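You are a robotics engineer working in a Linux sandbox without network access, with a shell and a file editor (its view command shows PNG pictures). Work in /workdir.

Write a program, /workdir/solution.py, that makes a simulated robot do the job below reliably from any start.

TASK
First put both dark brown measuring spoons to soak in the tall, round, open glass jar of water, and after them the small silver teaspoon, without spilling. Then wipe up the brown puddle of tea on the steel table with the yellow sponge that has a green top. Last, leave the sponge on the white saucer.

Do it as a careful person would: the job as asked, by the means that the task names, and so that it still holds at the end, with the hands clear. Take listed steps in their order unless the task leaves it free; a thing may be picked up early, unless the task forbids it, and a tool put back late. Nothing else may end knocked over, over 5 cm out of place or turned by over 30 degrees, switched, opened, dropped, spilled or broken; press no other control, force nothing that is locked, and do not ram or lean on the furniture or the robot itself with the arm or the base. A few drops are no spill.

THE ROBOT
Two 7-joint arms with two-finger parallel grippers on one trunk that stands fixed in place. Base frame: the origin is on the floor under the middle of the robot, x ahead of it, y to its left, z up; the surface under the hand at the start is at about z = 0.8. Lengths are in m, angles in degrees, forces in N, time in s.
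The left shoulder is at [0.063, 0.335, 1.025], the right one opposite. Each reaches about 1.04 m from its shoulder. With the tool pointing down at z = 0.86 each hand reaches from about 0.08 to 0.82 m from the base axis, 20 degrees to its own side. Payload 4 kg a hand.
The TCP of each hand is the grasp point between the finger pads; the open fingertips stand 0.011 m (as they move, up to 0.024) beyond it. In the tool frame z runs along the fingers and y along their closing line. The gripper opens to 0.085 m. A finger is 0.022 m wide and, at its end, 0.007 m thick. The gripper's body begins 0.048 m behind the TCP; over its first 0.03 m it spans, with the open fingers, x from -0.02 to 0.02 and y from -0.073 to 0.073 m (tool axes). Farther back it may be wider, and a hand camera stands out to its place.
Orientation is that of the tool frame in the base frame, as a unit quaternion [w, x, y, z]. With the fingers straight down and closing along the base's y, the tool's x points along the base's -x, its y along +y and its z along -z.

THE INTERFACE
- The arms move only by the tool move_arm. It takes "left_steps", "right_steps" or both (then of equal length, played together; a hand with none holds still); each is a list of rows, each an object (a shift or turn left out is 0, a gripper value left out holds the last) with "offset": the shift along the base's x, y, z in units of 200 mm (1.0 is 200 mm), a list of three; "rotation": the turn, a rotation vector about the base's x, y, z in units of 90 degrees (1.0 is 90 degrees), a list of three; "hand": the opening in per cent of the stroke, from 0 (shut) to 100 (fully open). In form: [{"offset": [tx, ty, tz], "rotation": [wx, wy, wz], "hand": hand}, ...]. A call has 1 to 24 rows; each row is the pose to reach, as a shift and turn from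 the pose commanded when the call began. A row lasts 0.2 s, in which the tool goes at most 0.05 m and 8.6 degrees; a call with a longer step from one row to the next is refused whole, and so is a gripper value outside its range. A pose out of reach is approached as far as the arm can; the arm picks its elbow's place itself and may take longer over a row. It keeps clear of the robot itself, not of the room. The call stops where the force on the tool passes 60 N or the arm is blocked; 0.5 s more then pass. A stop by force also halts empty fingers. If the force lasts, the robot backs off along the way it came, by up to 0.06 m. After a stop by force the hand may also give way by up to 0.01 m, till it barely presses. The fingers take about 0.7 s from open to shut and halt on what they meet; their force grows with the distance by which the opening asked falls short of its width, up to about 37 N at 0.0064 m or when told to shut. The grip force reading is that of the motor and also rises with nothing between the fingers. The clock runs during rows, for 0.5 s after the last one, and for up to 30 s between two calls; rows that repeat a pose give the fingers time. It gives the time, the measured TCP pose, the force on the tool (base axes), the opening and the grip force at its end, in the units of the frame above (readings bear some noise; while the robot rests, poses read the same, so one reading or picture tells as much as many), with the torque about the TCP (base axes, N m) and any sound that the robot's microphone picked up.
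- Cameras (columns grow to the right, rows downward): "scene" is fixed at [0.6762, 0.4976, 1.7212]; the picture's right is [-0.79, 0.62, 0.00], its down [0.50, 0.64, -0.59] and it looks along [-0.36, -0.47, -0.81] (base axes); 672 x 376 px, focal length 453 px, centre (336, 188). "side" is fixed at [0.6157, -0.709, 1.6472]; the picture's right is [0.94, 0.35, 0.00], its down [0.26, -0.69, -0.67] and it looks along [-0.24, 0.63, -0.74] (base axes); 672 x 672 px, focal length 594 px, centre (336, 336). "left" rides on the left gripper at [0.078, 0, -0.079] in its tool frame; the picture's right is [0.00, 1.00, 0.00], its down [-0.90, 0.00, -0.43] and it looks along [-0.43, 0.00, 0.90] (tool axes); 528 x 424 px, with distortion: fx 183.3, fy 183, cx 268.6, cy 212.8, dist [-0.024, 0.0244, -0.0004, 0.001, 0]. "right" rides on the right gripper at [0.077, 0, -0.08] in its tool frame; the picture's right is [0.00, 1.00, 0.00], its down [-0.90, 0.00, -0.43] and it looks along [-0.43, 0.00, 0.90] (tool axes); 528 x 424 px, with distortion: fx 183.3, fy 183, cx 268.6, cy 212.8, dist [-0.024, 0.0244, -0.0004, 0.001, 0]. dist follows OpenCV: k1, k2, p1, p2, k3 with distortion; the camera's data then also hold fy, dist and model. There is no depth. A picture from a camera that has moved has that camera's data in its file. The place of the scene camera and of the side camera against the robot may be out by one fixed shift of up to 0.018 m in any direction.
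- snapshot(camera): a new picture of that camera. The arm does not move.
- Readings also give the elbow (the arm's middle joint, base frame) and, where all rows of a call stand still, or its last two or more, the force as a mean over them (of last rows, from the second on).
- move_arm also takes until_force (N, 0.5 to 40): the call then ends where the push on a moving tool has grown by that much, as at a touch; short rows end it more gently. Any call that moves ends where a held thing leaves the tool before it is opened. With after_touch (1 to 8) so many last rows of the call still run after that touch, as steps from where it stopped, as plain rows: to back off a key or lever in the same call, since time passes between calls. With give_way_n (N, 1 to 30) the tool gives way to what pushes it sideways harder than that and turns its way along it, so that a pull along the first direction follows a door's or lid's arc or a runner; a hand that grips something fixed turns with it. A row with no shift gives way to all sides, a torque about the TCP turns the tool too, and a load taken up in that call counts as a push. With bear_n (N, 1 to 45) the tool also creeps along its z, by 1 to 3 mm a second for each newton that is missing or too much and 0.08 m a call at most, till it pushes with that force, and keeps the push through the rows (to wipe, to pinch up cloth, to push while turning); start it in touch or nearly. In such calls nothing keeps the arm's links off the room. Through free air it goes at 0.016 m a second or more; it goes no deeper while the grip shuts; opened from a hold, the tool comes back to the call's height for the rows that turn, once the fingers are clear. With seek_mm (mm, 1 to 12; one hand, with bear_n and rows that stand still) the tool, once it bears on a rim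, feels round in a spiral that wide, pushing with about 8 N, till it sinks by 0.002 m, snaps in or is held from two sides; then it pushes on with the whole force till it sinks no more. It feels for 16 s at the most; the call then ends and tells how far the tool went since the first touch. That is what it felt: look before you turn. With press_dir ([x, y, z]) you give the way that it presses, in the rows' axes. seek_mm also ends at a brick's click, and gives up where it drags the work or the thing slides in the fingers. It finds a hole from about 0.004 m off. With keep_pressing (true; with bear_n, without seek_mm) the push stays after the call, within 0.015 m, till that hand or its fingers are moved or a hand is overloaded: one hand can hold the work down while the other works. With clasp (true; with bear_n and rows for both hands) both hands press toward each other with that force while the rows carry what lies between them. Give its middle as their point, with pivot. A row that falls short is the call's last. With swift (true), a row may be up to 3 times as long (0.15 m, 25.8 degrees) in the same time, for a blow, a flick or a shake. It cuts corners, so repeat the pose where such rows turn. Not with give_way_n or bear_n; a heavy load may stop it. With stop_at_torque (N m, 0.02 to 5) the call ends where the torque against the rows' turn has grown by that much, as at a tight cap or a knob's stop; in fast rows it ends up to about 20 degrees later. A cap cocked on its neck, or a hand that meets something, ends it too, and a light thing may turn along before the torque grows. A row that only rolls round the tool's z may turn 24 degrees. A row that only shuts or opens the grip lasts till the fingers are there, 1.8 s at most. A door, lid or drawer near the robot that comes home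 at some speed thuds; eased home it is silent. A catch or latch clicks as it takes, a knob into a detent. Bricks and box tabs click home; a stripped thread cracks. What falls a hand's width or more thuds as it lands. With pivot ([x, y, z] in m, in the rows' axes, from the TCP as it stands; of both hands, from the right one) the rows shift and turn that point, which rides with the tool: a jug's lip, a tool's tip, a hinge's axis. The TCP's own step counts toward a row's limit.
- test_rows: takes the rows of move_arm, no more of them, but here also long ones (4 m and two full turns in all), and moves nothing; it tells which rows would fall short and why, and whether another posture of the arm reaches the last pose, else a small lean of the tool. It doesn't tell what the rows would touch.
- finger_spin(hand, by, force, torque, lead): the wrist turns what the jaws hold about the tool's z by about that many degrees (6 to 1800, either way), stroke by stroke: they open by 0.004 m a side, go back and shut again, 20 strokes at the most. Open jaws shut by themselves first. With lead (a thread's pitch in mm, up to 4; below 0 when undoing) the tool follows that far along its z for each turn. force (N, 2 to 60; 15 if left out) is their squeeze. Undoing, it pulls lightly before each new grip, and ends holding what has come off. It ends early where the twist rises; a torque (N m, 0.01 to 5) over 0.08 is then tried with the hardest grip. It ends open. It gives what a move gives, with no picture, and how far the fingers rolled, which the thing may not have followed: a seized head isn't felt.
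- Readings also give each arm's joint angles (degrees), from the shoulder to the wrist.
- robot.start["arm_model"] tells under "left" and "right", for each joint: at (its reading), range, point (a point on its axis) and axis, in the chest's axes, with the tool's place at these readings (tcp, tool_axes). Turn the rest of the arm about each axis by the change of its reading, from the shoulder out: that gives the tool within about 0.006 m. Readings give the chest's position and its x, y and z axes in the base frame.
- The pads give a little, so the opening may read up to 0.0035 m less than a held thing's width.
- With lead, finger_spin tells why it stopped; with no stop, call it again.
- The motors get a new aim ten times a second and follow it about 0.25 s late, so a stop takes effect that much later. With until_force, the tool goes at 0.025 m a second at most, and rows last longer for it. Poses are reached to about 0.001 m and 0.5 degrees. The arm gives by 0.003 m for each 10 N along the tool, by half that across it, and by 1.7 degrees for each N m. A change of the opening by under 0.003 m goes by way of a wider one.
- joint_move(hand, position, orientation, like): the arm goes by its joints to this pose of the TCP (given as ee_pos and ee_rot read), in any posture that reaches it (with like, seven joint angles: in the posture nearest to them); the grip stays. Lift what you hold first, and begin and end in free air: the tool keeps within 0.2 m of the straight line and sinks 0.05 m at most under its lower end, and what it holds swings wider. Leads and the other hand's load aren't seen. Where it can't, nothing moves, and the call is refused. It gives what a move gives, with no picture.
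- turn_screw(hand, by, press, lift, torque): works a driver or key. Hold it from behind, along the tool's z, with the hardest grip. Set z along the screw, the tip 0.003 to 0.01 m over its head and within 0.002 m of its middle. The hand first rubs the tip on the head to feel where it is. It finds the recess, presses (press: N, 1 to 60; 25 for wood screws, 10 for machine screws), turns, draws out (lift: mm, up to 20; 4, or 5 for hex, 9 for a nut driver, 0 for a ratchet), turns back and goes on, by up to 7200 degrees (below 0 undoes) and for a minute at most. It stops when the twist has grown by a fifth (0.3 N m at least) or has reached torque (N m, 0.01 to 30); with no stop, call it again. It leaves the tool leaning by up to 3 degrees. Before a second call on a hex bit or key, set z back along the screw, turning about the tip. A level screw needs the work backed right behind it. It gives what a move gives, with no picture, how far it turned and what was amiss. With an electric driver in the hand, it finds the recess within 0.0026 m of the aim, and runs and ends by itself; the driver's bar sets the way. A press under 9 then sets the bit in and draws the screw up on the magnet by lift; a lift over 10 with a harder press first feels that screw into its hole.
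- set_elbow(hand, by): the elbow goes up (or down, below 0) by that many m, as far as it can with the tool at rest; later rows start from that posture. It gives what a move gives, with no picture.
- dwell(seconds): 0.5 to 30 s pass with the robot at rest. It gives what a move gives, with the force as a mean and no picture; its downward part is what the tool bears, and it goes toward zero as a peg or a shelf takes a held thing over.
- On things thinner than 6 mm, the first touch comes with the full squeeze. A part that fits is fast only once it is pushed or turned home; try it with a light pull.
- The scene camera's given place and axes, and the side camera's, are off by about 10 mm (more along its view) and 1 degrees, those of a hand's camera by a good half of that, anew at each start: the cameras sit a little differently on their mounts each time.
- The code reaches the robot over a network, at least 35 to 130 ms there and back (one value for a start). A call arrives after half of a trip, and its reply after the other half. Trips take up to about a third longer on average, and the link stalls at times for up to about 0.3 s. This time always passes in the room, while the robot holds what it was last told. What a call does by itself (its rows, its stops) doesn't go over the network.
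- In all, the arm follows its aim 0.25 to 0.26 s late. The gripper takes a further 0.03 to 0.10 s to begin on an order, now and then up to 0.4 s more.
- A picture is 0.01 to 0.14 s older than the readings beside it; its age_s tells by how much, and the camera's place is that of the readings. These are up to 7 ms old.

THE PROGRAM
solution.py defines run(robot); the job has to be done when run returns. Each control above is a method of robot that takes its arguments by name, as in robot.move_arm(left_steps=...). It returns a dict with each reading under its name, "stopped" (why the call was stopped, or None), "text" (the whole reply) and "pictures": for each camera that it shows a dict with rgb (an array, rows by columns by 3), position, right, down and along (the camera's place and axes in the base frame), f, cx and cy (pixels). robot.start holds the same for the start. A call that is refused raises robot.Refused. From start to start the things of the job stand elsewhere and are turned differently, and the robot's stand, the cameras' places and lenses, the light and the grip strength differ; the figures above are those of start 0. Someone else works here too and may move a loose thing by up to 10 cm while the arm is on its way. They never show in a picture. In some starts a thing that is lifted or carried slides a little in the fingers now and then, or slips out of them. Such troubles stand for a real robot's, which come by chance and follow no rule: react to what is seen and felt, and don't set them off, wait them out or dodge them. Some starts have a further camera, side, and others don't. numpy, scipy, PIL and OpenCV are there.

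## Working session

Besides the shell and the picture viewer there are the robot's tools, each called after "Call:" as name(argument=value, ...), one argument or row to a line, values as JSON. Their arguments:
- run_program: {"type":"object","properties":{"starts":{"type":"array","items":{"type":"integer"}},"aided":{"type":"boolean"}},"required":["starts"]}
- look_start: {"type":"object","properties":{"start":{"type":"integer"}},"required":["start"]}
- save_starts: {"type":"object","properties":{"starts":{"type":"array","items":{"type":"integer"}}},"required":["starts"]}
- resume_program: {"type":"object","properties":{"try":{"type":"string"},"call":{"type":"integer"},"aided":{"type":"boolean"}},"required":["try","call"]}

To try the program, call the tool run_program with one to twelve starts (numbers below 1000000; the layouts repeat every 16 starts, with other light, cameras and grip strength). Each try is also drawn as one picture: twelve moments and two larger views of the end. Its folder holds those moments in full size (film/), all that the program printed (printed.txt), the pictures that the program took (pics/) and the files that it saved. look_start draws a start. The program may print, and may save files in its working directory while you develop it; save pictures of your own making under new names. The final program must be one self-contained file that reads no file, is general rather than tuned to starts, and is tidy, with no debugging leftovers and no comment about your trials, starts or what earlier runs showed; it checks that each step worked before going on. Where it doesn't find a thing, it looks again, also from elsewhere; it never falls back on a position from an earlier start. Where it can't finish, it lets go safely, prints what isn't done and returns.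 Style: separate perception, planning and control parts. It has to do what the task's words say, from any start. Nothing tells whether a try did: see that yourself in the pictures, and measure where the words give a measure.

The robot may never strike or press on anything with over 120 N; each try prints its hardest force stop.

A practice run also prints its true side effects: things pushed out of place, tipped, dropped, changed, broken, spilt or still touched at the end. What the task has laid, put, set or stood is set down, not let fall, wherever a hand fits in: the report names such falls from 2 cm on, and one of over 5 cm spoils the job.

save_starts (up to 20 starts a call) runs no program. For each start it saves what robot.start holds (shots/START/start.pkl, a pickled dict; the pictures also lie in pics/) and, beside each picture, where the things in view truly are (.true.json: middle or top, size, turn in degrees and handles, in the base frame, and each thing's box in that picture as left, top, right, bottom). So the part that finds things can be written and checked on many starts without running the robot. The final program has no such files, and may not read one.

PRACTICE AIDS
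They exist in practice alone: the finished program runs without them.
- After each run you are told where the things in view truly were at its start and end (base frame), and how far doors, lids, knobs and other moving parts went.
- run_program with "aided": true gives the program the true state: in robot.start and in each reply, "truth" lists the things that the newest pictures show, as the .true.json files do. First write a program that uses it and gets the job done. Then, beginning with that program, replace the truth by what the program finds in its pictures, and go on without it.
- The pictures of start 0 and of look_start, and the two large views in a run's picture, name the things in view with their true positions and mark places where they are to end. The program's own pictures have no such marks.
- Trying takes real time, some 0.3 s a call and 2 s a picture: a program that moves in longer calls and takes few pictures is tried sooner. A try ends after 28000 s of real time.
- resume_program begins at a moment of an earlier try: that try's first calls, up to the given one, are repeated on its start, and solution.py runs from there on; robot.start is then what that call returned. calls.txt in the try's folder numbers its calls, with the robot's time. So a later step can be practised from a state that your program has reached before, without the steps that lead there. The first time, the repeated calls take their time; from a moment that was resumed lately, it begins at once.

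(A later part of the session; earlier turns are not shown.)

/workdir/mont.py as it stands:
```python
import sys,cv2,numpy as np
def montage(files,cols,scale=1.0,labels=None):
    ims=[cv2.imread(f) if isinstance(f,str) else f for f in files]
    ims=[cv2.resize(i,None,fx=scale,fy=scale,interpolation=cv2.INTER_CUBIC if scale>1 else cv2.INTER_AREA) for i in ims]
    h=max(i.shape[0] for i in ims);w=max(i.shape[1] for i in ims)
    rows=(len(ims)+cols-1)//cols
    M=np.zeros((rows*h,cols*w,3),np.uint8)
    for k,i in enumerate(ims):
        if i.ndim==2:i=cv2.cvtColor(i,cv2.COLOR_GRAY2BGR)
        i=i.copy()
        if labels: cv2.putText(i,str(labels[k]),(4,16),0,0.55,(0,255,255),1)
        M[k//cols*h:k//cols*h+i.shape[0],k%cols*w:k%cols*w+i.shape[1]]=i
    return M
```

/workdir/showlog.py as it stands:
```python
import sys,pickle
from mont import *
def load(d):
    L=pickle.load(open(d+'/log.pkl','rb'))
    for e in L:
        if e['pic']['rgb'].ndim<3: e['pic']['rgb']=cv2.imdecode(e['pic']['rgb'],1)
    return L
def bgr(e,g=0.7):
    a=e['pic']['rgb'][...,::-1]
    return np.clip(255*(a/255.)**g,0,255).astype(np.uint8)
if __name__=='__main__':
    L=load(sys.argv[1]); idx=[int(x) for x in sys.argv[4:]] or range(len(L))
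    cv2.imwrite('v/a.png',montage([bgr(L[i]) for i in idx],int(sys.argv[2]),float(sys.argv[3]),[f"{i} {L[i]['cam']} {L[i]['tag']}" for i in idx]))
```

Call:
run_program(
  starts=[37,31,32,33,35,36,38,39,40,41,42,43],
  aided=true,
)

```text
start 37: the program ran to its end; ended at 350 s after 144 calls; force stops 0; side effects: none; picture: runs/015_start37/film.png
truly, at the start (base frame, m): measuring spoon middle [0.423, 0.149, 0.803], turned 0.0 degrees; glass storage jar middle [0.539, 0.283, 0.882], turned -155.0 degrees; measuring spoon middle [0.42, 0.078, 0.803], turned 0.0 degrees; teaspoon middle [0.376, 0.276, 0.807], turned -172.0 degrees; sponge middle [0.417, -0.056, 0.816]; saucer middle [0.418, -0.415, 0.81], turned 133.0 degrees
truly, at the end (base frame, m): measuring spoon middle [0.543, 0.288, 0.895], turned 126.0 degrees; glass storage jar middle [0.538, 0.284, 0.882], turned -155.0 degrees; measuring spoon middle [0.543, 0.29, 0.889], turned -150.0 degrees; teaspoon middle [0.518, 0.274, 0.866], turned -60.0 degrees; sponge middle [0.419, -0.415, 0.827]; saucer middle [0.418, -0.415, 0.81], turned 133.0 degrees; soaking tub middle [0.457, 0.655, 0.847], turned -89.0 degrees; rock sugar tub middle [0.7, -0.61, 0.835], turned -87.0 degrees
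truly, parts that move: front handle of the herb box turns from 0 (shut) to 95 (open) degrees: 0 at the start, 0 to 0 on the way, 0 at the end; front handle of the second large storage box turns from 0 (shut) to 95 (open) degrees: 0 at the start, 0 to 0 on the way, 0 at the end; front handle of the first large storage box turns from 0 (shut) to 95 (open) degrees: 0 at the start, 0 to 0 on the way, 0 at the end
The job is done.
t 349.9

start 31: the program ran to its end; ended at 148 s after 52 calls; force stops 0; side effects: none; picture: runs/015_start31/film.png
truly, at the start (base frame, m): measuring spoon middle [0.423, 0.199, 0.803], turned 0.0 degrees; glass storage jar middle [0.727, -0.009, 0.882], turned 5.0 degrees; measuring spoon middle [0.42, 0.128, 0.803], turned 0.0 degrees; teaspoon middle [0.36, 0.411, 0.807], turned -152.0 degrees; sponge middle [0.34, -0.252, 0.816]; saucer middle [0.643, -0.326, 0.81], turned 133.0 degrees
truly, at the end (base frame, m): measuring spoon middle [0.411, 0.182, 0.803], turned -1.0 degrees; glass storage jar middle [0.727, -0.009, 0.882], turned 5.0 degrees; measuring spoon middle [0.42, 0.128, 0.803], turned 0.0 degrees; teaspoon middle [0.36, 0.411, 0.807], turned -152.0 degrees; sponge middle [0.34, -0.252, 0.816]; saucer middle [0.643, -0.326, 0.81], turned 133.0 degrees; tea cup middle [0.912, -0.014, 0.862], turned -90.0 degrees; tea cup middle [0.912, -0.014, 0.838], turned -90.0 degrees; tea cup middle [0.919, -0.095, 0.838], turned -81.0 degrees; front handle of the herb box middle [0.865, 0.229, 0.897], turned to 0.0 degrees (shut 0.0, open 95.0); rock sugar tub middle [0.7, -0.56, 0.835], turned -87.0 degrees; tea cup middle [0.93, -0.184, 0.838], turned -90.0 degrees; tea cup middle [0.847, -0.316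, 0.835], turned -70.0 degrees; cup tub middle [0.982, -0.142, 0.854], turned -84.0 degrees
truly, parts that move: front handle of the herb box turns from 0 (shut) to 95 (open) degrees: 0 at the start, 0 to 0 on the way, 0 at the end; front handle of the second large storage box turns from 0 (shut) to 95 (open) degrees: 0 at the start, 0 to 0 on the way, 0 at the end; front handle of the first large storage box turns from 0 (shut) to 95 (open) degrees: 0 at the start, 0 to 0 on the way, 0 at the end
Setback: the left arm did not arrive: what it held slipped out.
EXC ds[sample(cv2.dilate(dark, np.ones((3, 3))), view.project(points))[:, 0] > 0.6]
                    ~~~~~~^^^^^^^^^^^^^^^^^^^^^^^^^^^^^^^^^^^^^^^^^^^^^^^^^^^^^^^^^
  File "solution.py", line 391, in sample
    return np.stack(values, -1).reshape(*pixels.shape[:-1], -1)
           ~~~~~~~~~~~~~~~~~~~~~~~~~~~~^^^^^^^^^^^^^^^^^^^^^^^^
ValueError: cannot reshape array of size 0 into shape (0,newaxis)

t 147.3

start 32: the program ran to its end; ended at 504 s after 203 calls; force stops 0; side effects: jar was pushed out of place; picture: runs/015_start32/film.png
truly, at the start (base frame, m): measuring spoon middle [0.373, 0.199, 0.803], turned 0.0 degrees; glass storage jar middle [0.686, 0.18, 0.882], turned -151.0 degrees; measuring spoon middle [0.37, 0.128, 0.803], turned 0.0 degrees; teaspoon middle [0.321, 0.294, 0.807], turned 62.0 degrees; sponge middle [0.298, -0.138, 0.816]; saucer middle [0.382, -0.373, 0.81], turned -66.0 degrees
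truly, at the end (base frame, m): measuring spoon middle [0.694, 0.136, 0.909], turned 5.0 degrees; glass storage jar middle [0.728, 0.115, 0.882], turned -124.0 degrees; measuring spoon middle [0.733, 0.106, 0.895], turned 28.0 degrees; teaspoon middle [0.735, 0.115, 0.861], turned -85.0 degrees; sponge middle [0.382, -0.374, 0.827]; saucer middle [0.382, -0.373, 0.81], turned -66.0 degrees; rock sugar tub middle [0.65, -0.56, 0.835], turned -87.0 degrees; soaking tub middle [0.407, 0.705, 0.847], turned -89.0 degrees; front handle of the second large storage box middle [0.826, 0.645, 1.095], turned to 0.0 degrees (shut 0.0, open 95.0); front handle of the first large storage box middle [0.826, 0.645, 1.04], turned to 0.0 degrees (shut 0.0, open 95.0)
truly, parts that move: front handle of the herb box turns from 0 (shut) to 95 (open) degrees: 0 at the start, 0 to 0 on the way, 0 at the end; front handle of the second large storage box turns from 0 (shut) to 95 (open) degrees: 0 at the start, 0 to 0 on the way, 0 at the end; front handle of the first large storage box turns from 0 (shut) to 95 (open) degrees: 0 at the start, 0 to 0 on the way, 0 at the end
Setback: the left arm did not arrive: the arm fell short.
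Setback: the jar is not where it was.
Setback: the jar is not where it was.
The job is done.
t 503.5

start 33: the program ran to its end; ended at 1118 s after 443 calls; force stops 0; side effects: none; picture: runs/015_start33/film.png
truly, at the start (base frame, m): measuring spoon middle [0.373, 0.199, 0.803], turned 0.0 degrees; glass storage jar middle [0.502, -0.013, 0.882], turned 173.0 degrees; measuring spoon middle [0.37, 0.128, 0.803], turned 0.0 degrees; teaspoon middle [0.392, 0.393, 0.807], turned 129.0 degrees; sponge middle [0.513, 0.152, 0.816]; saucer middle [0.438, -0.464, 0.81], turned -74.0 degrees
truly, at the end (base frame, m): measuring spoon middle [0.533, -0.016, 0.897], turned -97.0 degrees; glass storage jar middle [0.509, -0.013, 0.882], turned -155.0 degrees; measuring spoon middle [0.53, 0.019, 0.9], turned 76.0 degrees; teaspoon middle [0.502, -0.02, 0.87], turned 81.0 degrees; sponge middle [0.439, -0.463, 0.827]; saucer middle [0.438, -0.464, 0.81], turned -74.0 degrees; rock sugar tub middle [0.65, -0.56, 0.835], turned -87.0 degrees; soaking tub middle [0.407, 0.705, 0.847], turned -89.0 degrees
truly, parts that move: front handle of the herb box turns from 0 (shut) to 95 (open) degrees: 0 at the start, 0 to 0 on the way, 0 at the end; kettle switch turns from 0 (shut) to 14 (open) degrees: 0 at the start, 0 to 0 on the way, 0 at the end; kettle lid turns from 0 (shut) to 82 (open) degrees: -0 at the start, -0 to -0 on the way, -0 at the end
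Setback: there is no room to wipe.
Setback: there is no room to wipe.
Setback: there is no room to wipe.
Setback: there is no room to wipe.
Setback: there is no room to wipe.
Setback: there is no room to wipe.
Setback: there is no room to wipe.
Setback: the sponge is not found.
Not done: wipe up the tea.
t 1118.1

start 35: the program ran to its end; ended at 349 s after 145 calls; force stops 0; side effects: none; picture: runs/015_start35/film.png
truly, at the start (base frame, m): measuring spoon middle [0.423, 0.149, 0.803], turned 0.0 degrees; glass storage jar middle [0.695, 0.229, 0.882], turned 52.0 degrees; measuring spoon middle [0.42, 0.078, 0.803], turned 0.0 degrees; teaspoon middle [0.461, 0.465, 0.807], turned -108.0 degrees; sponge middle [0.466, -0.032, 0.816]; saucer middle [0.444, -0.228, 0.81], turned 109.0 degrees
truly, at the end (base frame, m): measuring spoon middle [0.699, 0.22, 0.886], turned 114.0 degrees; glass storage jar middle [0.695, 0.229, 0.882], turned 52.0 degrees; measuring spoon middle [0.721, 0.231, 0.894], turned 107.0 degrees; teaspoon middle [0.684, 0.209, 0.874], turned 131.0 degrees; sponge middle [0.443, -0.227, 0.827]; saucer middle [0.444, -0.228, 0.81], turned 109.0 degrees; soaking tub middle [0.457, 0.655, 0.847], turned -89.0 degrees
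truly, parts that move: front handle of the herb box turns from 0 (shut) to 95 (open) degrees: 0 at the start, 0 to 0 on the way, 0 at the end; front handle of the second large storage box turns from 0 (shut) to 95 (open) degrees: 0 at the start, 0 to 0 on the way, 0 at the end; front handle of the first large storage box turns from 0 (shut) to 95 (open) degrees: 0 at the start, 0 to 0 on the way, 0 at the end
The job is done.
t 349.0

start 36: the program ran to its end; ended at 334 s after 148 calls; force stops 0; side effects: none; picture: runs/015_start36/film.png
truly, at the start (base frame, m): measuring spoon middle [0.473, 0.249, 0.803], turned 0.0 degrees; glass storage jar middle [0.6, 0.05, 0.882], turned 64.0 degrees; measuring spoon middle [0.47, 0.178, 0.803], turned 0.0 degrees; teaspoon middle [0.423, 0.37, 0.807], turned -13.0 degrees; sponge middle [0.393, 0.058, 0.816]; saucer middle [0.456, -0.202, 0.81], turned 23.0 degrees
truly, at the end (base frame, m): measuring spoon middle [0.6, 0.039, 0.886], turned 107.0 degrees; glass storage jar middle [0.6, 0.05, 0.882], turned 64.0 degrees; measuring spoon middle [0.628, 0.032, 0.894], turned 107.0 degrees; teaspoon middle [0.6, 0.024, 0.871], turned 158.0 degrees; sponge middle [0.456, -0.202, 0.827]; saucer middle [0.456, -0.202, 0.81], turned 23.0 degrees; rock sugar tub middle [0.75, -0.51, 0.835], turned -87.0 degrees; soaking tub middle [0.507, 0.755, 0.847], turned -89.0 degrees
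truly, parts that move: front handle of the herb box turns from 0 (shut) to 95 (open) degrees: 0 at the start, 0 to 0 on the way, 0 at the end
The job is done.
t 334.2

start 38: the program ran to its end; ended at 434 s after 174 calls; force stops 0; side effects: none; picture: runs/015_start38/film.png
truly, at the start (base frame, m): measuring spoon middle [0.372, 0.199, 0.803], turned 0.0 degrees; glass storage jar middle [0.619, 0.288, 0.882], turned 142.0 degrees; measuring spoon middle [0.369, 0.128, 0.803], turned 0.0 degrees; teaspoon middle [0.302, 0.382, 0.807], turned -36.0 degrees; sponge middle [0.282, -0.172, 0.816]; saucer middle [0.314, -0.344, 0.81], turned 3.0 degrees
truly, at the end (base frame, m): measuring spoon middle [0.628, 0.285, 0.886], turned 152.0 degrees; glass storage jar middle [0.619, 0.288, 0.882], turned 142.0 degrees; measuring spoon middle [0.634, 0.253, 0.896], turned 171.0 degrees; teaspoon middle [0.636, 0.279, 0.868], turned 85.0 degrees; sponge middle [0.315, -0.343, 0.827]; saucer middle [0.314, -0.344, 0.81], turned 3.0 degrees; rock sugar tub middle [0.65, -0.56, 0.835], turned -87.0 degrees; soaking tub middle [0.407, 0.705, 0.847], turned -89.0 degrees; front handle of the second large storage box middle [0.825, 0.645, 1.095], turned to 0.0 degrees (shut 0.0, open 95.0); front handle of the first large storage box middle [0.825, 0.645, 1.04], turned to 0.0 degrees (shut 0.0, open 95.0)
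truly, parts that move: front handle of the herb box turns from 0 (shut) to 95 (open) degrees: 0 at the start, 0 to 0 on the way, 0 at the end; front handle of the second large storage box turns from 0 (shut) to 95 (open) degrees: 0 at the start, 0 to 0 on the way, 0 at the end; front handle of the first large storage box turns from 0 (shut) to 95 (open) degrees: 0 at the start, 0 to 0 on the way, 0 at the end
Setback: the left arm did not arrive: what it held slipped out.
The job is done.
t 434.1

start 39: the program ran to its end; ended at 336 s after 138 calls; force stops 0; side effects: none; picture: runs/015_start39/film.png
truly, at the start (base frame, m): measuring spoon middle [0.473, 0.149, 0.803], turned 0.0 degrees; glass storage jar middle [0.805, 0.2, 0.882], turned 140.0 degrees; measuring spoon middle [0.47, 0.078, 0.803], turned 0.0 degrees; teaspoon middle [0.458, 0.314, 0.807], turned 134.0 degrees; sponge middle [0.432, -0.153, 0.816]; saucer middle [0.521, -0.435, 0.81], turned -1.0 degrees
truly, at the end (base frame, m): measuring spoon middle [0.811, 0.193, 0.886], turned 132.0 degrees; glass storage jar middle [0.805, 0.2, 0.882], turned 140.0 degrees; measuring spoon middle [0.807, 0.176, 0.896], turned 179.0 degrees; teaspoon middle [0.821, 0.205, 0.873], turned 81.0 degrees; sponge middle [0.522, -0.435, 0.827]; saucer middle [0.521, -0.435, 0.81], turned -1.0 degrees; soaking tub middle [0.507, 0.655, 0.847], turned -89.0 degrees
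truly, parts that move: front handle of the herb box turns from 0 (shut) to 95 (open) degrees: 0 at the start, 0 to 0 on the way, 0 at the end; front handle of the second large storage box turns from 0 (shut) to 95 (open) degrees: 0 at the start, 0 to 0 on the way, 0 at the end; back handle of the herb box turns from 0 (shut) to 95 (open) degrees: 0 at the start, 0 to 0 on the way, 0 at the end; front handle of the first large storage box turns from 0 (shut) to 95 (open) degrees: 0 at the start, 0 to 0 on the way, 0 at the end
The job is done.
t 335.8

start 40: the program ran to its end; ended at 1378 s after 554 calls; force stops 0; side effects: none; picture: runs/015_start40/film.png
truly, at the start (base frame, m): measuring spoon middle [0.423, 0.199, 0.803], turned 0.0 degrees; glass storage jar middle [0.742, 0.368, 0.882], turned -103.0 degrees; measuring spoon middle [0.42, 0.128, 0.803], turned 0.0 degrees; teaspoon middle [0.361, 0.323, 0.807], turned 35.0 degrees; sponge middle [0.459, 0.033, 0.816]; saucer middle [0.488, -0.26, 0.81], turned 178.0 degrees
truly, at the end (base frame, m): measuring spoon middle [0.754, 0.369, 0.886], turned 160.0 degrees; glass storage jar middle [0.742, 0.368, 0.882], turned -103.0 degrees; measuring spoon middle [0.759, 0.34, 0.893], turned 163.0 degrees; teaspoon middle [0.373, 0.27, 0.807], turned 170.0 degrees; sponge middle [0.488, -0.261, 0.827]; saucer middle [0.488, -0.26, 0.81], turned 178.0 degrees; soaking tub middle [0.457, 0.705, 0.847], turned -89.0 degrees; rock sugar tub middle [0.7, -0.56, 0.835], turned -87.0 degrees
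truly, parts that move: front handle of the herb box turns from 0 (shut) to 95 (open) degrees: 0 at the start, 0 to 0 on the way, 0 at the end; front handle of the second large storage box turns from 0 (shut) to 95 (open) degrees: 0 at the start, 0 to 0 on the way, 0 at the end; front handle of the first large storage box turns from 0 (shut) to 95 (open) degrees: 0 at the start, 0 to 0 on the way, 0 at the end
Setback: the left arm did not arrive: what it held slipped out.
Setback: the left arm did not arrive: what it held slipped out.
Setback: no teaspoon is found.
Setback: the spoon is not seen in the fingers.
Setback: the spoon is not seen in the fingers.
Setback: no teaspoon is found.
Setback: no teaspoon is found.
Setback: the fingers missed the teaspoon.
Setback: no teaspoon is found.
Setback: the fingers missed the teaspoon.
Setback: the fingers missed the teaspoon.
Setback: the fingers missed the teaspoon.
Setback: the spoon is not seen in the fingers.
Setback: the left hand has no free way.
Not done: put all the spoons to soak.
t 1378.3

start 41: the program ran to its end; ended at 358 s after 145 calls; force stops 0; side effects: none; picture: runs/015_start41/film.png
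truly, at the start (base frame, m): measuring spoon middle [0.423, 0.249, 0.803], turned 0.0 degrees; glass storage jar middle [0.651, 0.35, 0.882], turned 20.0 degrees; measuring spoon middle [0.42, 0.178, 0.803], turned 0.0 degrees; teaspoon middle [0.371, 0.377, 0.807], turned 141.0 degrees; sponge middle [0.416, 0.035, 0.816]; saucer middle [0.641, -0.293, 0.81], turned 93.0 degrees
truly, at the end (base frame, m): measuring spoon middle [0.664, 0.354, 0.887], turned 161.0 degrees; glass storage jar middle [0.651, 0.35, 0.882], turned 20.0 degrees; measuring spoon middle [0.668, 0.323, 0.895], turned 167.0 degrees; teaspoon middle [0.649, 0.33, 0.868], turned 148.0 degrees; sponge middle [0.642, -0.293, 0.827]; saucer middle [0.641, -0.293, 0.81], turned 93.0 degrees; rock sugar tub middle [0.7, -0.51, 0.835], turned -87.0 degrees; soaking tub middle [0.457, 0.755, 0.847], turned -89.0 degrees
truly, parts that move: front handle of the herb box turns from 0 (shut) to 95 (open) degrees: 0 at the start, 0 to 0 on the way, 0 at the end; front handle of the second large storage box turns from 0 (shut) to 95 (open) degrees: 0 at the start, 0 to 0 on the way, 0 at the end; front handle of the first large storage box turns from 0 (shut) to 95 (open) degrees: 0 at the start, 0 to 0 on the way, 0 at the end
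The job is done.
t 358.1

start 42: the program ran to its end; ended at 338 s after 144 calls; force stops 0; side effects: none; picture: runs/015_start42/film.png
truly, at the start (base frame, m): measuring spoon middle [0.422, 0.199, 0.803], turned 0.0 degrees; glass storage jar middle [0.581, 0.08, 0.882], turned 170.0 degrees; measuring spoon middle [0.419, 0.128, 0.803], turned 0.0 degrees; teaspoon middle [0.434, 0.432, 0.807], turned 96.0 degrees; sponge middle [0.365, 0.003, 0.816]; saucer middle [0.526, -0.405, 0.81], turned -67.0 degrees
truly, at the end (base frame, m): measuring spoon middle [0.586, 0.073, 0.887], turned 98.0 degrees; glass storage jar middle [0.581, 0.08, 0.882], turned 170.0 degrees; measuring spoon middle [0.585, 0.091, 0.891], turned -165.0 degrees; teaspoon middle [0.564, 0.081, 0.864], turned -93.0 degrees; sponge middle [0.525, -0.404, 0.827]; saucer middle [0.526, -0.405, 0.81], turned -67.0 degrees; soaking tub middle [0.457, 0.705, 0.847], turned -89.0 degrees; rock sugar tub middle [0.7, -0.56, 0.835], turned -87.0 degrees
truly, parts that move: front handle of the herb box turns from 0 (shut) to 95 (open) degrees: 0 at the start, 0 to 0 on the way, 0 at the end
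The job is done.
t 338.2

start 43: the program ran to its end; ended at 1022 s after 463 calls; force stops 0; side effects: none; picture: runs/015_start43/film.png
truly, at the start (base frame, m): measuring spoon middle [0.423, 0.149, 0.803], turned 0.0 degrees; glass storage jar middle [0.677, -0.038, 0.882], turned 152.0 degrees; measuring spoon middle [0.42, 0.078, 0.803], turned 0.0 degrees; teaspoon middle [0.4, 0.24, 0.807], turned 9.0 degrees; sponge middle [0.485, -0.171, 0.816]; saucer middle [0.65, -0.336, 0.81], turned 162.0 degrees
truly, at the end (base frame, m): measuring spoon middle [0.677, -0.046, 0.89], turned 111.0 degrees; glass storage jar middle [0.677, -0.038, 0.882], turned 152.0 degrees; measuring spoon middle [0.699, -0.053, 0.892], turned 110.0 degrees; teaspoon middle [0.684, -0.038, 0.863], turned 95.0 degrees; sponge middle [0.652, -0.336, 0.827]; saucer middle [0.65, -0.336, 0.81], turned 162.0 degrees; soaking tub middle [0.457, 0.655, 0.847], turned -89.0 degrees; rock sugar tub middle [0.7, -0.61, 0.835], turned -87.0 degrees
truly, parts that move: front handle of the herb box turns from 0 (shut) to 95 (open) degrees: 0 at the start, 0 to 0 on the way, 0 at the end; front handle of the second large storage box turns from 0 (shut) to 95 (open) degrees: 0 at the start, 0 to 0 on the way, 0 at the end; front handle of the first large storage box turns from 0 (shut) to 95 (open) degrees: 0 at the start, 0 to 0 on the way, 0 at the end
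Setback: the teaspoon is not where it was.
Setback: there is no room to wipe.
Setback: there is no room to wipe.
Setback: there is no room to wipe.
Setback: there is no room to wipe.
Setback: there is no room to wipe.
Setback: there is no room to wipe.
Setback: there is no room to wipe.
Setback: the sponge is not found.
Not done: wipe up the tea.
t 1022.0
```

```bash
cd /workdir; grep -v truth runs/015_start32/dbg.txt | cut -c1-230 | sed -n 20,175p
```

```text
    find_landmarks [[outline, [ 0.3716 0.1985 -0.0152]], [outline, [ 0.3681 0.1284 -0.4382]], [outline, [ 0.381 -0.3723 2.3537]]] (13.3s)
    locate [[0.819, [0.6859 0.1793 3.3625]], [0.249, [ 0.2989 -0.0981 -2.7439]]] (3.6s)
    find_jar [0.6859 0.1793] (3.6s)
    locate [[0.911, [ 0.3831 -0.3747 2.8847]]] (4.3s)
    find_saucer [ 0.3831 -0.3747] (4.3s)
    locate [[0.888, [ 0.2989 -0.1378 80.9446]]] (3.6s)
    locate [[0.461, [ 0.3011 -0.1317 80.2634]]] (3.1s)
    find_sponge Sponge(middle=array([ 0.2989, -0.1378]), angle=np.float64(80.94455283671061), bottom_z=0.8) (6.7s)
    locate [[0.897, [0.3714 0.1985 0.3125]], [0.889, [ 0.3688 0.1276 -0.2993]]] (8.2s)
    find_spoons [measuring spoon[0.3714 0.1985 0.3125], measuring spoon[ 0.3688  0.1276 -0.2993]] (8.2s)
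    locate [[0.383, [ 0.3217 0.2957 62.6228]]] (10.4s)
    find_spoons [teaspoon[ 0.3217  0.2957 62.6228]] (10.5s)
    find_puddle (710, 2) mean [ 0.5884 -0.1269] (0.8s)
    61.1 look_at_spoon  l 11   p[0.3061, 0.1992, 0.9601] q[31, 2, 3, 122, 0, 56, -28] F[0.2, 0.1, 1.1] w0.0855 g0.0  
  pic 11 left look_at_spoon
    locate [[0.917, [ 0.3724 0.1987 -0.113 ]], [0.860, [ 0.3684 0.1279 -0.9863]]] (1.0s)
    find_spoons [measuring spoon[ 0.3724  0.1987 -0.113 ], measuring spoon[ 0.3684  0.1279 -0.9863]] (1.0s)
    spoon_grasp Grasp(pose=array([ 0.3014, 0.1988, 0.8226, 179.887 , 0. , 0. ]), opening=np.float64(0.035695652173913045)) (0.1s)
    64.0 straddle       l  5   p[0.3031, 0.1981, 0.8611] q[30, 14, 3, 133, -1, 33, -27] F[0.0, 0.3, -0.1] w0.0359 g0.1  
    65.2 straddle       l  3   p[0.3009, 0.1997, 0.8652] q[30, 13, 2, 132, -2, 34, -26] F[0.3, 0.0, 0.4] w0.0359 g0.0  
    67.8 straddle       l 10 U p[0.3008, 0.1996, 0.8276] q[30, 19, 2, 136, -2, 25, -27] F[0.1, 0.0, -0.1] w0.0359 g0.0  
    70.0 straddle       l 13 U p[0.3009, 0.1989, 0.8231] q[31, 20, 3, 136, -1, 24, -27] F[-0.7, -0.5, 0.9] w0.0359 g0.2 stopped in row 8 (left hand): the force on the tool changed by as much as was as 
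  pic 12 left straddle
    still_there True (0.1s)
    71.4 pinch          l  3   p[0.3006, 0.1996, 0.8235] q[31, 20, 3, 136, -1, 24, -27] F[0.9, 0.3, -0.1] w0.0359 g0.2  
    72.5 pinch          l  1   p[0.3008, 0.1991, 0.8243] q[30, 20, 2, 135, -2, 25, -26] F[-0.1, -1.6, 3.0] w0.0197 g38.9  
    74.3 pinch          l  6   p[0.3015, 0.1989, 0.8745] q[31, 12, 3, 131, -1, 37, -27] F[1.3, 0.0, 0.1] w0.0197 g40.3  
    plan_dip Dip(release=array([ 0.6885, 0.1705, 0.9801, 320. , 75.8774, 0. ]), spot=array([-0.0224, 0.0122]), bowl_z=np.float64(0.8377449533915122)) (0.6s)
    79.0 dip_spoon      l 15   p[0.4419, 0.1894, 1.0792] q[27, 13, 9, 85, -2, 82, -50] F[0.2, 0.1, 0.2] w0.0197 g40.0  
    82.5 dip_spoon      l 15   p[0.5131, 0.1832, 1.0812] q[33, 24, 26, 72, -11, 87, -132] F[-0.9, 0.5, -0.3] w0.0197 g39.8  
    86.3 dip_spoon      l 15   p[0.6873, 0.171, 1.1773] q[-3, 19, 3, 104, -104, 46, -57] F[0.3, 0.7, -0.1] w0.0197 g39.3  
    89.7 dip_spoon      r 13   p[0.5889, -0.018, 1.103] q[34, 36, 2, 46, 5, 88, -33] F[-1.2, 0.0, -0.7] w0.0851 g0.1  
  pic 13 right jar_has_moved
    still_there True (0.1s)
  pic 14 left dip_spoon
    find_hold hold bowl[ 0.146  -0.0001  0.0057] end[-0.0243  0.      0.02  ] ang 94.8 (1.7s)
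    95.5 dip_spoon      l 16 U p[0.6892, 0.1701, 1.1104] q[-3, 25, 3, 110, -115, 50, -42] F[-0.5, 0.1, 0.4] w0.0197 g40.2  
    99.2 dip_spoon      l 16 U p[0.6876, 0.1704, 1.0458] q[-2, 32, 3, 114, -122, 55, -30] F[-0.4, -0.3, -0.9] w0.0197 g39.6  
   103.0 dip_spoon      l 16 U p[0.6886, 0.1706, 0.9817] q[-2, 41, 4, 116, -128, 62, -21] F[0.4, -0.3, -0.3] w0.0197 g39.1  
  pic 15 right jar_has_moved
    still_there True (0.1s)
   104.6 dip_spoon      l  1   p[0.689, 0.1705, 0.9809] q[-2, 41, 4, 116, -128, 62, -20] F[-0.9, -0.4, 0.3] w0.0289 g0.1  
   106.8 dip_spoon      l  8   p[0.6893, 0.1718, 1.0596] q[-3, 30, 3, 113, -121, 54, -33] F[-0.6, 0.5, 0.2] w0.0289 g0.0  
   110.1 park           r 13   p[0.4486, -0.4201, 1.1335] q[-5, 11, 10, 78, -2, 91, 15] F[0.4, -0.1, 0.4] w0.0851 g0.1  
   113.7 look_from_both l 14   p[0.6475, 0.2027, 1.0853] q[10, 44, 18, 37, -27, 102, -86] F[1.0, -0.5, -0.2] w0.0289 g0.0  
   117.1 look_from_both l 14   p[0.6105, 0.2322, 1.0893] q[13, 36, 8, 48, -4, 96, -8] F[0.7, 1.2, 0.4] w0.0289 g0.0  
  pic 16 left look_from_both_sides
   118.8 look_from_both l  5   p[0.6006, 0.1216, 1.0922] q[24, 40, 7, 40, -4, 100, -19] F[-0.1, 0.4, -0.2] w0.0289 g0.1  
  pic 17 left look_from_both_sides
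    locate [[0.638, [ 0.6868 0.1805 -0.1769]]] (0.6s)
    find_jar [0.6868 0.1805] (0.6s)
    find_standing [[[-0.024 0.016 0.821 ] [ 0.036 -0.028 0.9739]]] (3.9s)
   126.5 look_at_spoon  l 12   p[0.2999, 0.1188, 0.9611] q[42, 8, 1, 116, 0, 57, -55] F[0.2, -0.4, -0.6] w0.0289 g0.0  
  pic 18 left look_at_spoon
    locate [[0.903, [ 0.3691 0.1277 -0.5018]]] (1.0s)
    find_spoons [measuring spoon[ 0.3691  0.1277 -0.5018]] (1.0s)
    spoon_grasp Grasp(pose=array([ 0.2981, 0.1283, 0.8226, 179.4982, 0. , 0. ]), opening=np.float64(0.035695652173913045)) (0.1s)
   129.3 straddle       l  5   p[0.3001, 0.1281, 0.86] q[41, 18, 1, 126, -1, 36, -39] F[0.5, 0.1, 0.0] w0.036 g0.1  
   130.5 straddle       l  3   p[0.2967, 0.1269, 0.8627] q[42, 17, 1, 126, 0, 36, -40] F[0.3, 0.4, -0.1] w0.036 g0.0  
   133.1 straddle       l 10 U p[0.2975, 0.129, 0.8281] q[41, 22, 1, 129, -1, 29, -39] F[0.6, 0.6, -0.3] w0.036 g0.1  
   135.3 straddle       l 13 U p[0.2978, 0.1281, 0.823] q[41, 23, 1, 129, -1, 28, -38] F[0.2, 1.0, 0.9] w0.036 g0.0 stopped in row 8 (left hand): the force on the tool changed by as much as was as 
  pic 19 left straddle
    still_there True (0.1s)
   136.7 pinch          l  3   p[0.297, 0.1291, 0.8231] q[40, 23, 1, 129, -1, 28, -38] F[-0.3, 0.5, 0.7] w0.036 g0.2  
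   137.9 pinch          l  1   p[0.297, 0.1289, 0.8239] q[41, 23, 1, 129, -1, 28, -38] F[-0.6, 0.4, 2.8] w0.0205 g39.8  
   139.7 pinch          l  6   p[0.2983, 0.1284, 0.8727] q[41, 16, 1, 125, 0, 38, -38] F[0.6, 0.7, -0.8] w0.0205 g40.0  
    plan_dip Dip(release=array([ 0.677 , 0.1729, 0.984 , 270. , 75.8774, 8. ]), spot=array([0.01 , 0.025]), bowl_z=np.float64(0.8430531147524211)) (1.1s)
   145.3 dip_spoon      l 18   p[0.4678, 0.1483, 1.1287] q[32, 18, 13, 70, -4, 93, -68] F[1.0, -0.9, -0.8] w0.0205 g39.7  
   149.5 dip_spoon      l 18   p[0.6774, 0.1744, 1.1774] q[-13, 48, 2, 52, -76, 99, -69] F[0.3, 0.2, 0.3] w0.0205 g40.6  
   150.7 dip_spoon      l  3   p[0.6769, 0.1715, 1.1755] q[-12, 48, 2, 52, -76, 99, -69] F[0.0, 0.1, -0.5] w0.0205 g40.0  
   153.9 dip_spoon      r 13   p[0.5905, -0.0147, 1.1055] q[34, 37, 1, 44, 6, 89, -33] F[-0.9, -0.4, -0.5] w0.0851 g0.0  
  pic 20 right jar_has_moved
    still_there True (0.1s)
  pic 21 left dip_spoon
    find_hold hold bowl[ 0.1463 -0.0005  0.0041] end[-0.0238  0.      0.02  ] ang 95.3 (1.9s)
   159.8 dip_spoon      l 15 U p[0.6776, 0.1715, 1.113] q[-12, 51, 2, 58, -74, 96, -60] F[0.3, 0.6, 0.1] w0.0205 g40.2  
   163.3 dip_spoon      l 15 U p[0.6761, 0.1722, 1.0475] q[-12, 55, 3, 63, -74, 95, -52] F[0.4, 0.2, -0.5] w0.0205 g39.9  
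   166.9 dip_spoon      l 15 U p[0.6762, 0.1732, 0.9842] q[-12, 60, 3, 65, -74, 92, -45] F[1.4, -0.4, -0.2] w0.0205 g39.8  
  pic 22 right jar_has_moved
    still_there True (0.1s)
   168.1 dip_spoon      l  1   p[0.6764, 0.1729, 0.984] q[-12, 60, 3, 65, -74, 93, -45] F[0.0, 0.4, -0.5] w0.0283 g0.1  
   170.3 dip_spoon      l  8   p[0.6782, 0.1733, 1.0629] q[-12, 54, 2, 61, -74, 95, -54] F[0.2, 0.1, 0.2] w0.0283 g0.0  
   173.5 park           r 13   p[0.4504, -0.4179, 1.1312] q[-6, 12, 8, 78, -2, 91, 15] F[0.5, -0.6, -0.7] w0.0851 g0.1  
   177.0 look_from_both l 14   p[0.6343, 0.2016, 1.092] q[22, 42, 29, 38, -20, 103, -89] F[-1.2, -0.4, 1.3] w0.0283 g0.0  
   180.4 look_from_both l 14   p[0.6095, 0.224, 1.0876] q[17, 36, 14, 48, -8, 96, -6] F[0.2, 0.0, -1.7] w0.0283 g0.1  
  pic 23 left look_from_both_sides
   182.1 look_from_both l  5   p[0.6091, 0.1303, 1.0915] q[24, 41, 13, 39, -9, 101, -16] F[0.6, 0.1, -0.5] w0.0283 g0.1  
  pic 24 left look_from_both_sides
    locate [[0.565, [ 0.6865 0.1798 -4.7938]]] (0.5s)
    find_jar [0.6865 0.1798] (0.5s)
    find_standing [[[ 0.008 0.024 0.821 ] [-0.024 -0.036 0.9768]], [[-0.024 0.016 0.821 ] [ 0.04 -0.028 0.9722]]] (6.2s)
   193.0 look_at_spoon  l 17   p[0.3008, 0.2339, 0.9587] q[37, 0, 16, 124, 0, 56, -97] F[-0.3, -0.1, -0.1] w0.0283 g0.1  
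  pic 25 left look_at_spoon
    locate [[0.399, [ 0.3219 0.2944 61.8163]]] (1.2s)
    find_spoons [teaspoon[ 0.3219  0.2944 61.8163]] (1.2s)
    spoon_grasp Grasp(pose=array([ 0.3153, 0.2821, 0.8235, 241.8163, 0. , 0. ]), opening=np.float64(0.023933333333333334)) (0.0s)
   195.9 straddle       l  5   p[0.3137, 0.2825, 0.8652] q[26, 12, 18, 135, -7, 34, -64] F[0.6, 0.7, 0.5] w0.0248 g0.0  
   197.1 straddle       l  3   p[0.3163, 0.2818, 0.8633] q[26, 12, 18, 136, -7, 33, -64] F[-0.6, 0.3, -0.1] w0.0248 g0.2  
   199.5 straddle       l  9 U p[0.313, 0.2807, 0.8288] q[23, 18, 15, 138, -12, 25, -60] F[0.3, 0.1, -0.3] w0.0248 g0.1  
   201.6 straddle       l 13 U p[0.3155, 0.2823, 0.8241] q[23, 19, 15, 138, -12, 24, -59] F[0.4, 0.9, -0.1] w0.0248 g0.1 stopped in row 7 (left hand): the force on the tool changed by as much as was as 
  pic 26 left straddle
    still_there True (0.1s)
   202.9 pinch          l  3   p[0.3158, 0.2813, 0.8241] q[23, 19, 15, 138, -12, 24, -60] F[0.2, 0.5, 0.2] w0.0248 g0.0  
   204.1 pinch          l  1   p[0.3157, 0.2813, 0.8244] q[23, 19, 15, 138, -12, 24, -60] F[-0.8, -0.2, 1.0] w0.0072 g39.8  
   205.9 pinch          l  6   p[0.3165, 0.2817, 0.8756] q[27, 10, 19, 134, -5, 37, -66] F[-0.3, -0.1, -0.2] w0.0072 g39.4  
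    plan_dip Dip(release=array([ 0.6847, 0.1924, 0.9787, 330. , 72.9357, 0. ]), spot=array([-0.0037, 0.0137]), bowl_z=np.float64(0.9155414078753212)) (0.9s)
   210.2 dip_spoon      l 14   p[0.4749, 0.2427, 1.0621] q[5, 21, 23, 89, -39, 90, -58] F[1.2, -0.4, -0.8] w0.0072 g39.3  
   213.6 dip_spoon      l 14   p[0.6841, 0.1927, 1.0981] q[13, 21, 19, 116, -125, 45, -41] F[-0.7, -0.2, -0.5] w0.0072 g39.5  
   216.8 dip_spoon      r 13   p[0.5899, -0.0157, 1.1051] q[34, 37, 0, 44, 7, 89, -34] F[1.1, -1.5, -0.8] w0.0851 g0.0  
  pic 27 right jar_has_moved
    still_there True (0.1s)
  pic 28 left dip_spoon
    find_hold hold bowl[0.0599 0.0004 0.0171] end[-0.0571  0.0008  0.0217] ang 92.2 (1.5s)
   222.1 dip_spoon      l 14 U p[0.6853, 0.1928, 1.0377] q[13, 29, 19, 120, -134, 53, -31] F[-0.1, 1.1, 0.2] w0.0072 g39.6  
   225.4 dip_spoon      l 14 U p[0.6844, 0.1913, 0.9792] q[13, 38, 20, 122, -140, 62, -25] F[0.4, 1.7, -0.2] w0.0072 g39.5  
  pic 29 right jar_has_moved
    still_there True (0.1s)
   226.6 dip_spoon      l  1   p[0.6845, 0.1914, 0.9824] q[13, 38, 20, 122, -140, 63, -25] F[-4.7, 0.0, 13.6] w0.0166 g0.1  
   229.3 dip_spoon      l  8   p[0.685, 0.1933, 1.0718] q[13, 26, 20, 119, -132, 51, -34] F[0.5, -0.6, 0.0] w0.0166 g0.0  
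SETBACK the left arm did not arrive: the arm fell short
   232.6 park           r 13   p[0.4492, -0.42, 1.1314] q[-7, 12, 8, 78, -2, 91, 15] F[0.8, -0.1, 0.0] w0.0851 g0.0  
   234.2 clear_hands    l  5   p[0.6864, 0.1936, 1.1122] q[13, 21, 19, 116, -126, 46, -41] F[0.2, -0.5, -0.9] w0.0166 g0.1  
   238.0 park           l 15   p[0.45, 0.4193, 1.129] q[9, 12, 29, 79, -6, 90, -70] F[-0.4, 0.5, 1.3] w0.0166 g0.0  
   240.0 sweep          r  7   p[0.5511, -0.3585, 1.1085] q[-3, 25, 1, 63, 0, 92, 34] F[0.4, 0.4, -0.8] w0.0851 g0.1  
  pic 30 right sweep
   243.2 sweep          r 12   p[0.5581, -0.0218, 1.1092] q[35, 42, 11, 34, -7, 105, -69] F[0.9, -0.2, 0.3] w0.0851 g0.0  
  pic 31 right sweep
   246.5 sweep          r 12   p[0.3395, -0.1213, 1.1026] q[33, 5, -4, 91, 0, 84, -7] F[0.7, 0.3, -0.4] w0.0851 g0.1  
  pic 32 right sweep
   249.2 park           r 10   p[0.4534, -0.4195, 1.128] q[0, 12, 17, 78, -4, 91, 47] F[-0.5, -0.7, 0.3] w0.0851 g0.1  
   253.5 sweep          l 18   p[0.5606, 0.4189, 1.111] q[-6, 28, 9, 58, -4, 94, 43] F[-0.2, 0.5, -1.2] w0.0853 g0.1  
  pic 33 left sweep
   256.6 sweep          l 12   p[0.5787, 0.0829, 1.1123] q[31, 40, 18, 38, -11, 104, -60] F[-0.1, 0.1, 0.3] w0.0853 g0.0  
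  pic 34 left sweep
   259.1 sweep          l  9   p[0.4405, 0.1773, 1.0998] q[43, 14, 28, 82, -6, 86, -105] F[0.1, 0.3, 1.0] w0.0853 g0.0  
  pic 35 left sweep
   263.7 sweep          l 19   p[0.3198, 0.2808, 1.0974] q[41, -8, 26, 104, 4, 83, 14] F[-0.1, -0.7, 0.5] w0.0853 g0.0  
  pic 36 left sweep
   265.9 park           l  7   p[0.4504, 0.4198, 1.1305] q[19, 14, 43, 78, -9, 92, 53] F[-0.1, 0.6, 0.4] w0.0853 g0.1  
   268.7 park           l  0 HPOL p[0.4502, 0.4202, 1.1307] q[-13, 12, 0, 77, 0, 91, 43] F[0.1, 0.3, 0.5] w0.0853 g0.1  
    locate [[0.538, [ 0.8779 0.1313 -5.4104]], [0.470, [0.7282 0.1148 1.9586]]] (3.0s)
    find_jar [0.8779 0.1313] (3.0s)
    locate [[0.872, [ 0.3832 -0.3745 4.9345]]] (3.4s)
    find_saucer [ 0.3832 -0.3745] (3.4s)
    locate [[0.856, [ 0.2991 -0.137 80.5674]]] (2.7s)
    locate [[0.551, [ 0.3027 -0.1376 81.0244]]] (3.1s)
    find_sponge Sponge(middle=array([ 0.2991, -0.137 ]), angle=np.float64(80.56740659017042), bottom_z=0.8) (5.9s)
    locate [[0.208, [ 0.2511 0.3356 96.939 ]]] (8.4s)
    find_spoons [teaspoon[ 0.2511  0.3356 96.939 ]] (8.5s)
   292.9 look_from_both l 14   p[0.8194, 0.18, 1.0656] q[10, 53, 1, 24, -3, 78, 5] F[1.5, 0.5, 0.2] w0.0853 g0.0  
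  pic 37 left look_from_both_sides
   294.6 look_from_both l  5   p[0.7746, 0.1084, 1.0646] q[23, 48, 8, 36, 2, 73, -19] F[0.9, 0.2, 0.4] w0.0853 g0.1  
  pic 38 left look_from_both_sides
    locate [[0.347, [0.797 0.1889 0.7801]], [0.322, [0.8066 0.1259 4.6317]]] (0.4s)
    find_jar None (0.4s)
SETBACK the jar is not where it was
```

View /workdir/runs/015_start32/film.png

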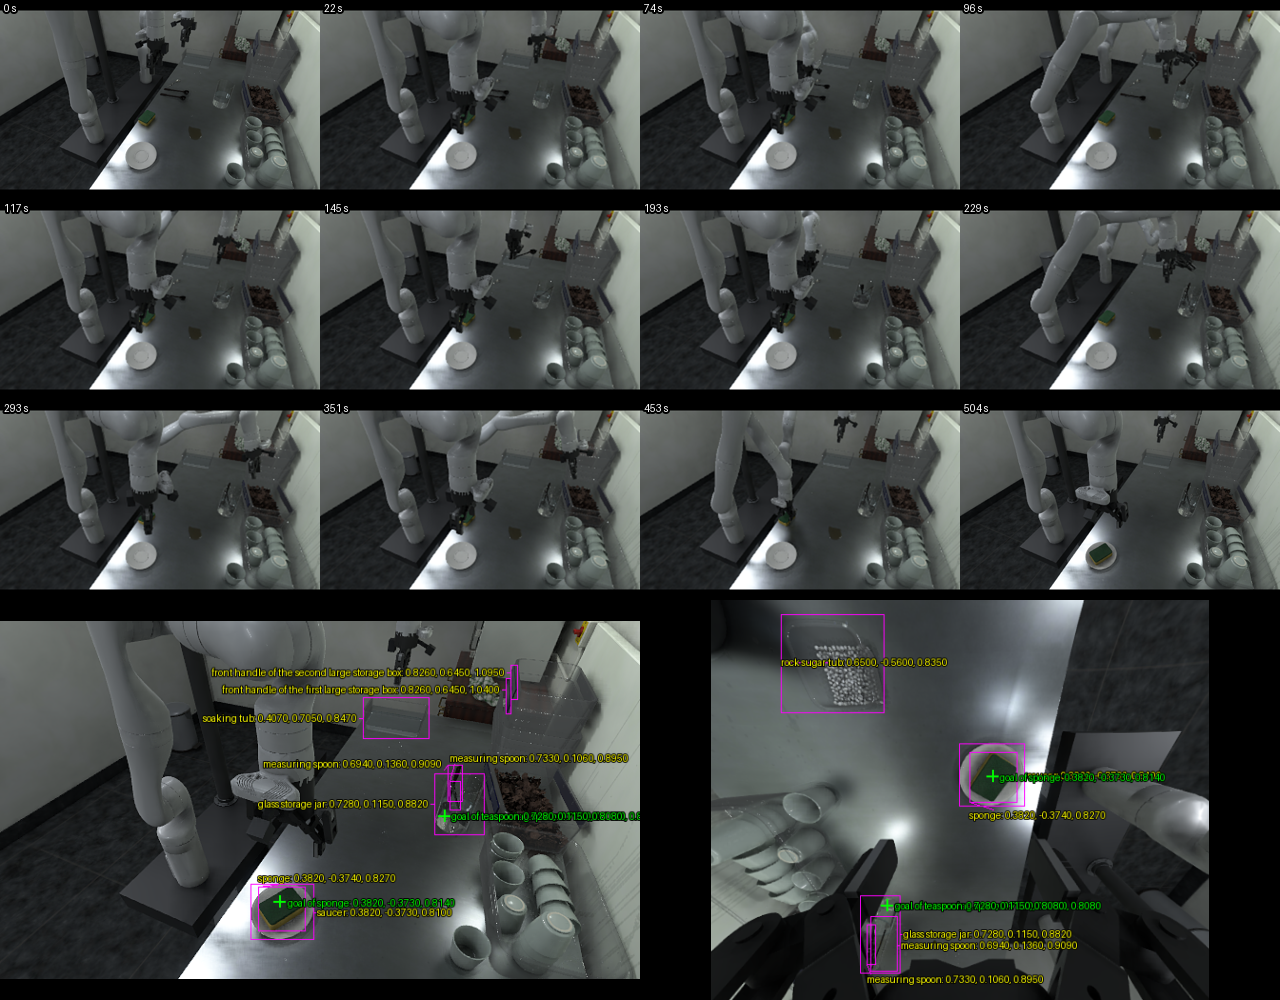

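```bash
cd /workdir; grep -n -A1 -E "pic (2[3-9]|3[0-4]) " runs/015_start32/dbg.txt | cut -c1-420; python showlog.py runs/015_start32 3 1.0 23 24 27 28 29 34
```

```text
117:  pic 23 left look_from_both_sides
118-    truth [('measu', [0.693, 0.172, 0.886], 147.0, 61), ('glass', [0.686, 0.18, 0.882], -151.0, 0), ('measu', [0.683, 0.173, 0.888], 64.0, 69), ('teasp', [0.321, 0.294, 0.807], 62.0, 0), ('spong', [0.298, -0.138, 0.816], None, None), ('sauce', [0.382, -0.373, 0.81], -66.0, 0)]
--
120:  pic 24 left look_from_both_sides
121-    truth [('measu', [0.693, 0.172, 0.886], 147.0, 61), ('glass', [0.686, 0.18, 0.882], -151.0, 0), ('measu', [0.683, 0.173, 0.888], 64.0, 69), ('teasp', [0.321, 0.294, 0.807], 62.0, 0), ('spong', [0.298, -0.138, 0.816], None, None), ('sauce', [0.382, -0.373, 0.81], -66.0, 0)]
--
126:  pic 25 left look_at_spoon
127-    truth [('measu', [0.693, 0.172, 0.886], 147.0, 61), ('glass', [0.686, 0.18, 0.882], -151.0, 0), ('measu', [0.683, 0.173, 0.888], 64.0, 69), ('teasp', [0.321, 0.294, 0.807], 62.0, 0), ('spong', [0.298, -0.138, 0.816], None, None), ('sauce', [0.382, -0.373, 0.81], -66.0, 0)]
--
135:  pic 26 left straddle
136-    truth [('measu', [0.693, 0.172, 0.886], 147.0, 61), ('glass', [0.686, 0.18, 0.882], -151.0, 0), ('measu', [0.683, 0.173, 0.888], 64.0, 69), ('teasp', [0.321, 0.294, 0.807], 62.0, 0), ('spong', [0.298, -0.138, 0.816], None, None), ('sauce', [0.382, -0.373, 0.81], -66.0, 0)]
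--
145:  pic 27 right jar_has_moved
146-    truth [('measu', [0.693, 0.172, 0.886], 147.0, 61), ('glass', [0.686, 0.18, 0.882], -151.0, 0), ('measu', [0.683, 0.173, 0.888], 64.0, 69), ('teasp', [0.695, 0.187, 1.08], 149.0, 73), ('spong', [0.298, -0.138, 0.816], None, None), ('sauce', [0.382, -0.373, 0.81], -66.0, 0)]
--
148:  pic 28 left dip_spoon
149-    truth [('measu', [0.693, 0.172, 0.886], 147.0, 61), ('glass', [0.686, 0.18, 0.882], -151.0, 0), ('measu', [0.683, 0.173, 0.888], 64.0, 69), ('teasp', [0.695, 0.187, 1.08], 149.0, 73), ('spong', [0.298, -0.138, 0.816], None, None), ('sauce', [0.382, -0.373, 0.81], -66.0, 0)]
--
153:  pic 29 right jar_has_moved
154-    truth [('measu', [0.693, 0.172, 0.886], 147.0, 61), ('glass', [0.686, 0.18, 0.882], -151.0, 0), ('measu', [0.683, 0.173, 0.888], 64.0, 69), ('teasp', [0.695, 0.185, 0.961], 149.0, 73), ('spong', [0.298, -0.138, 0.816], None, None), ('sauce', [0.382, -0.373, 0.81], -66.0, 0)]
--
163:  pic 30 right sweep
164-   243.2 sweep          r 12   p[0.5581, -0.0218, 1.1092] q[35, 42, 11, 34, -7, 105, -69] F[0.9, -0.2, 0.3] w0.0851 g0.0  
165:  pic 31 right sweep
166-   246.5 sweep          r 12   p[0.3395, -0.1213, 1.1026] q[33, 5, -4, 91, 0, 84, -7] F[0.7, 0.3, -0.4] w0.0851 g0.1  
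167:  pic 32 right sweep
168-   249.2 park           r 10   p[0.4534, -0.4195, 1.128] q[0, 12, 17, 78, -4, 91, 47] F[-0.5, -0.7, 0.3] w0.0851 g0.1  
--
170:  pic 33 left sweep
171-   256.6 sweep          l 12   p[0.5787, 0.0829, 1.1123] q[31, 40, 18, 38, -11, 104, -60] F[-0.1, 0.1, 0.3] w0.0853 g0.0  
172:  pic 34 left sweep
173-   259.1 sweep          l  9   p[0.4405, 0.1773, 1.0998] q[43, 14, 28, 82, -6, 86, -105] F[0.1, 0.3, 1.0] w0.0853 g0.0  
```

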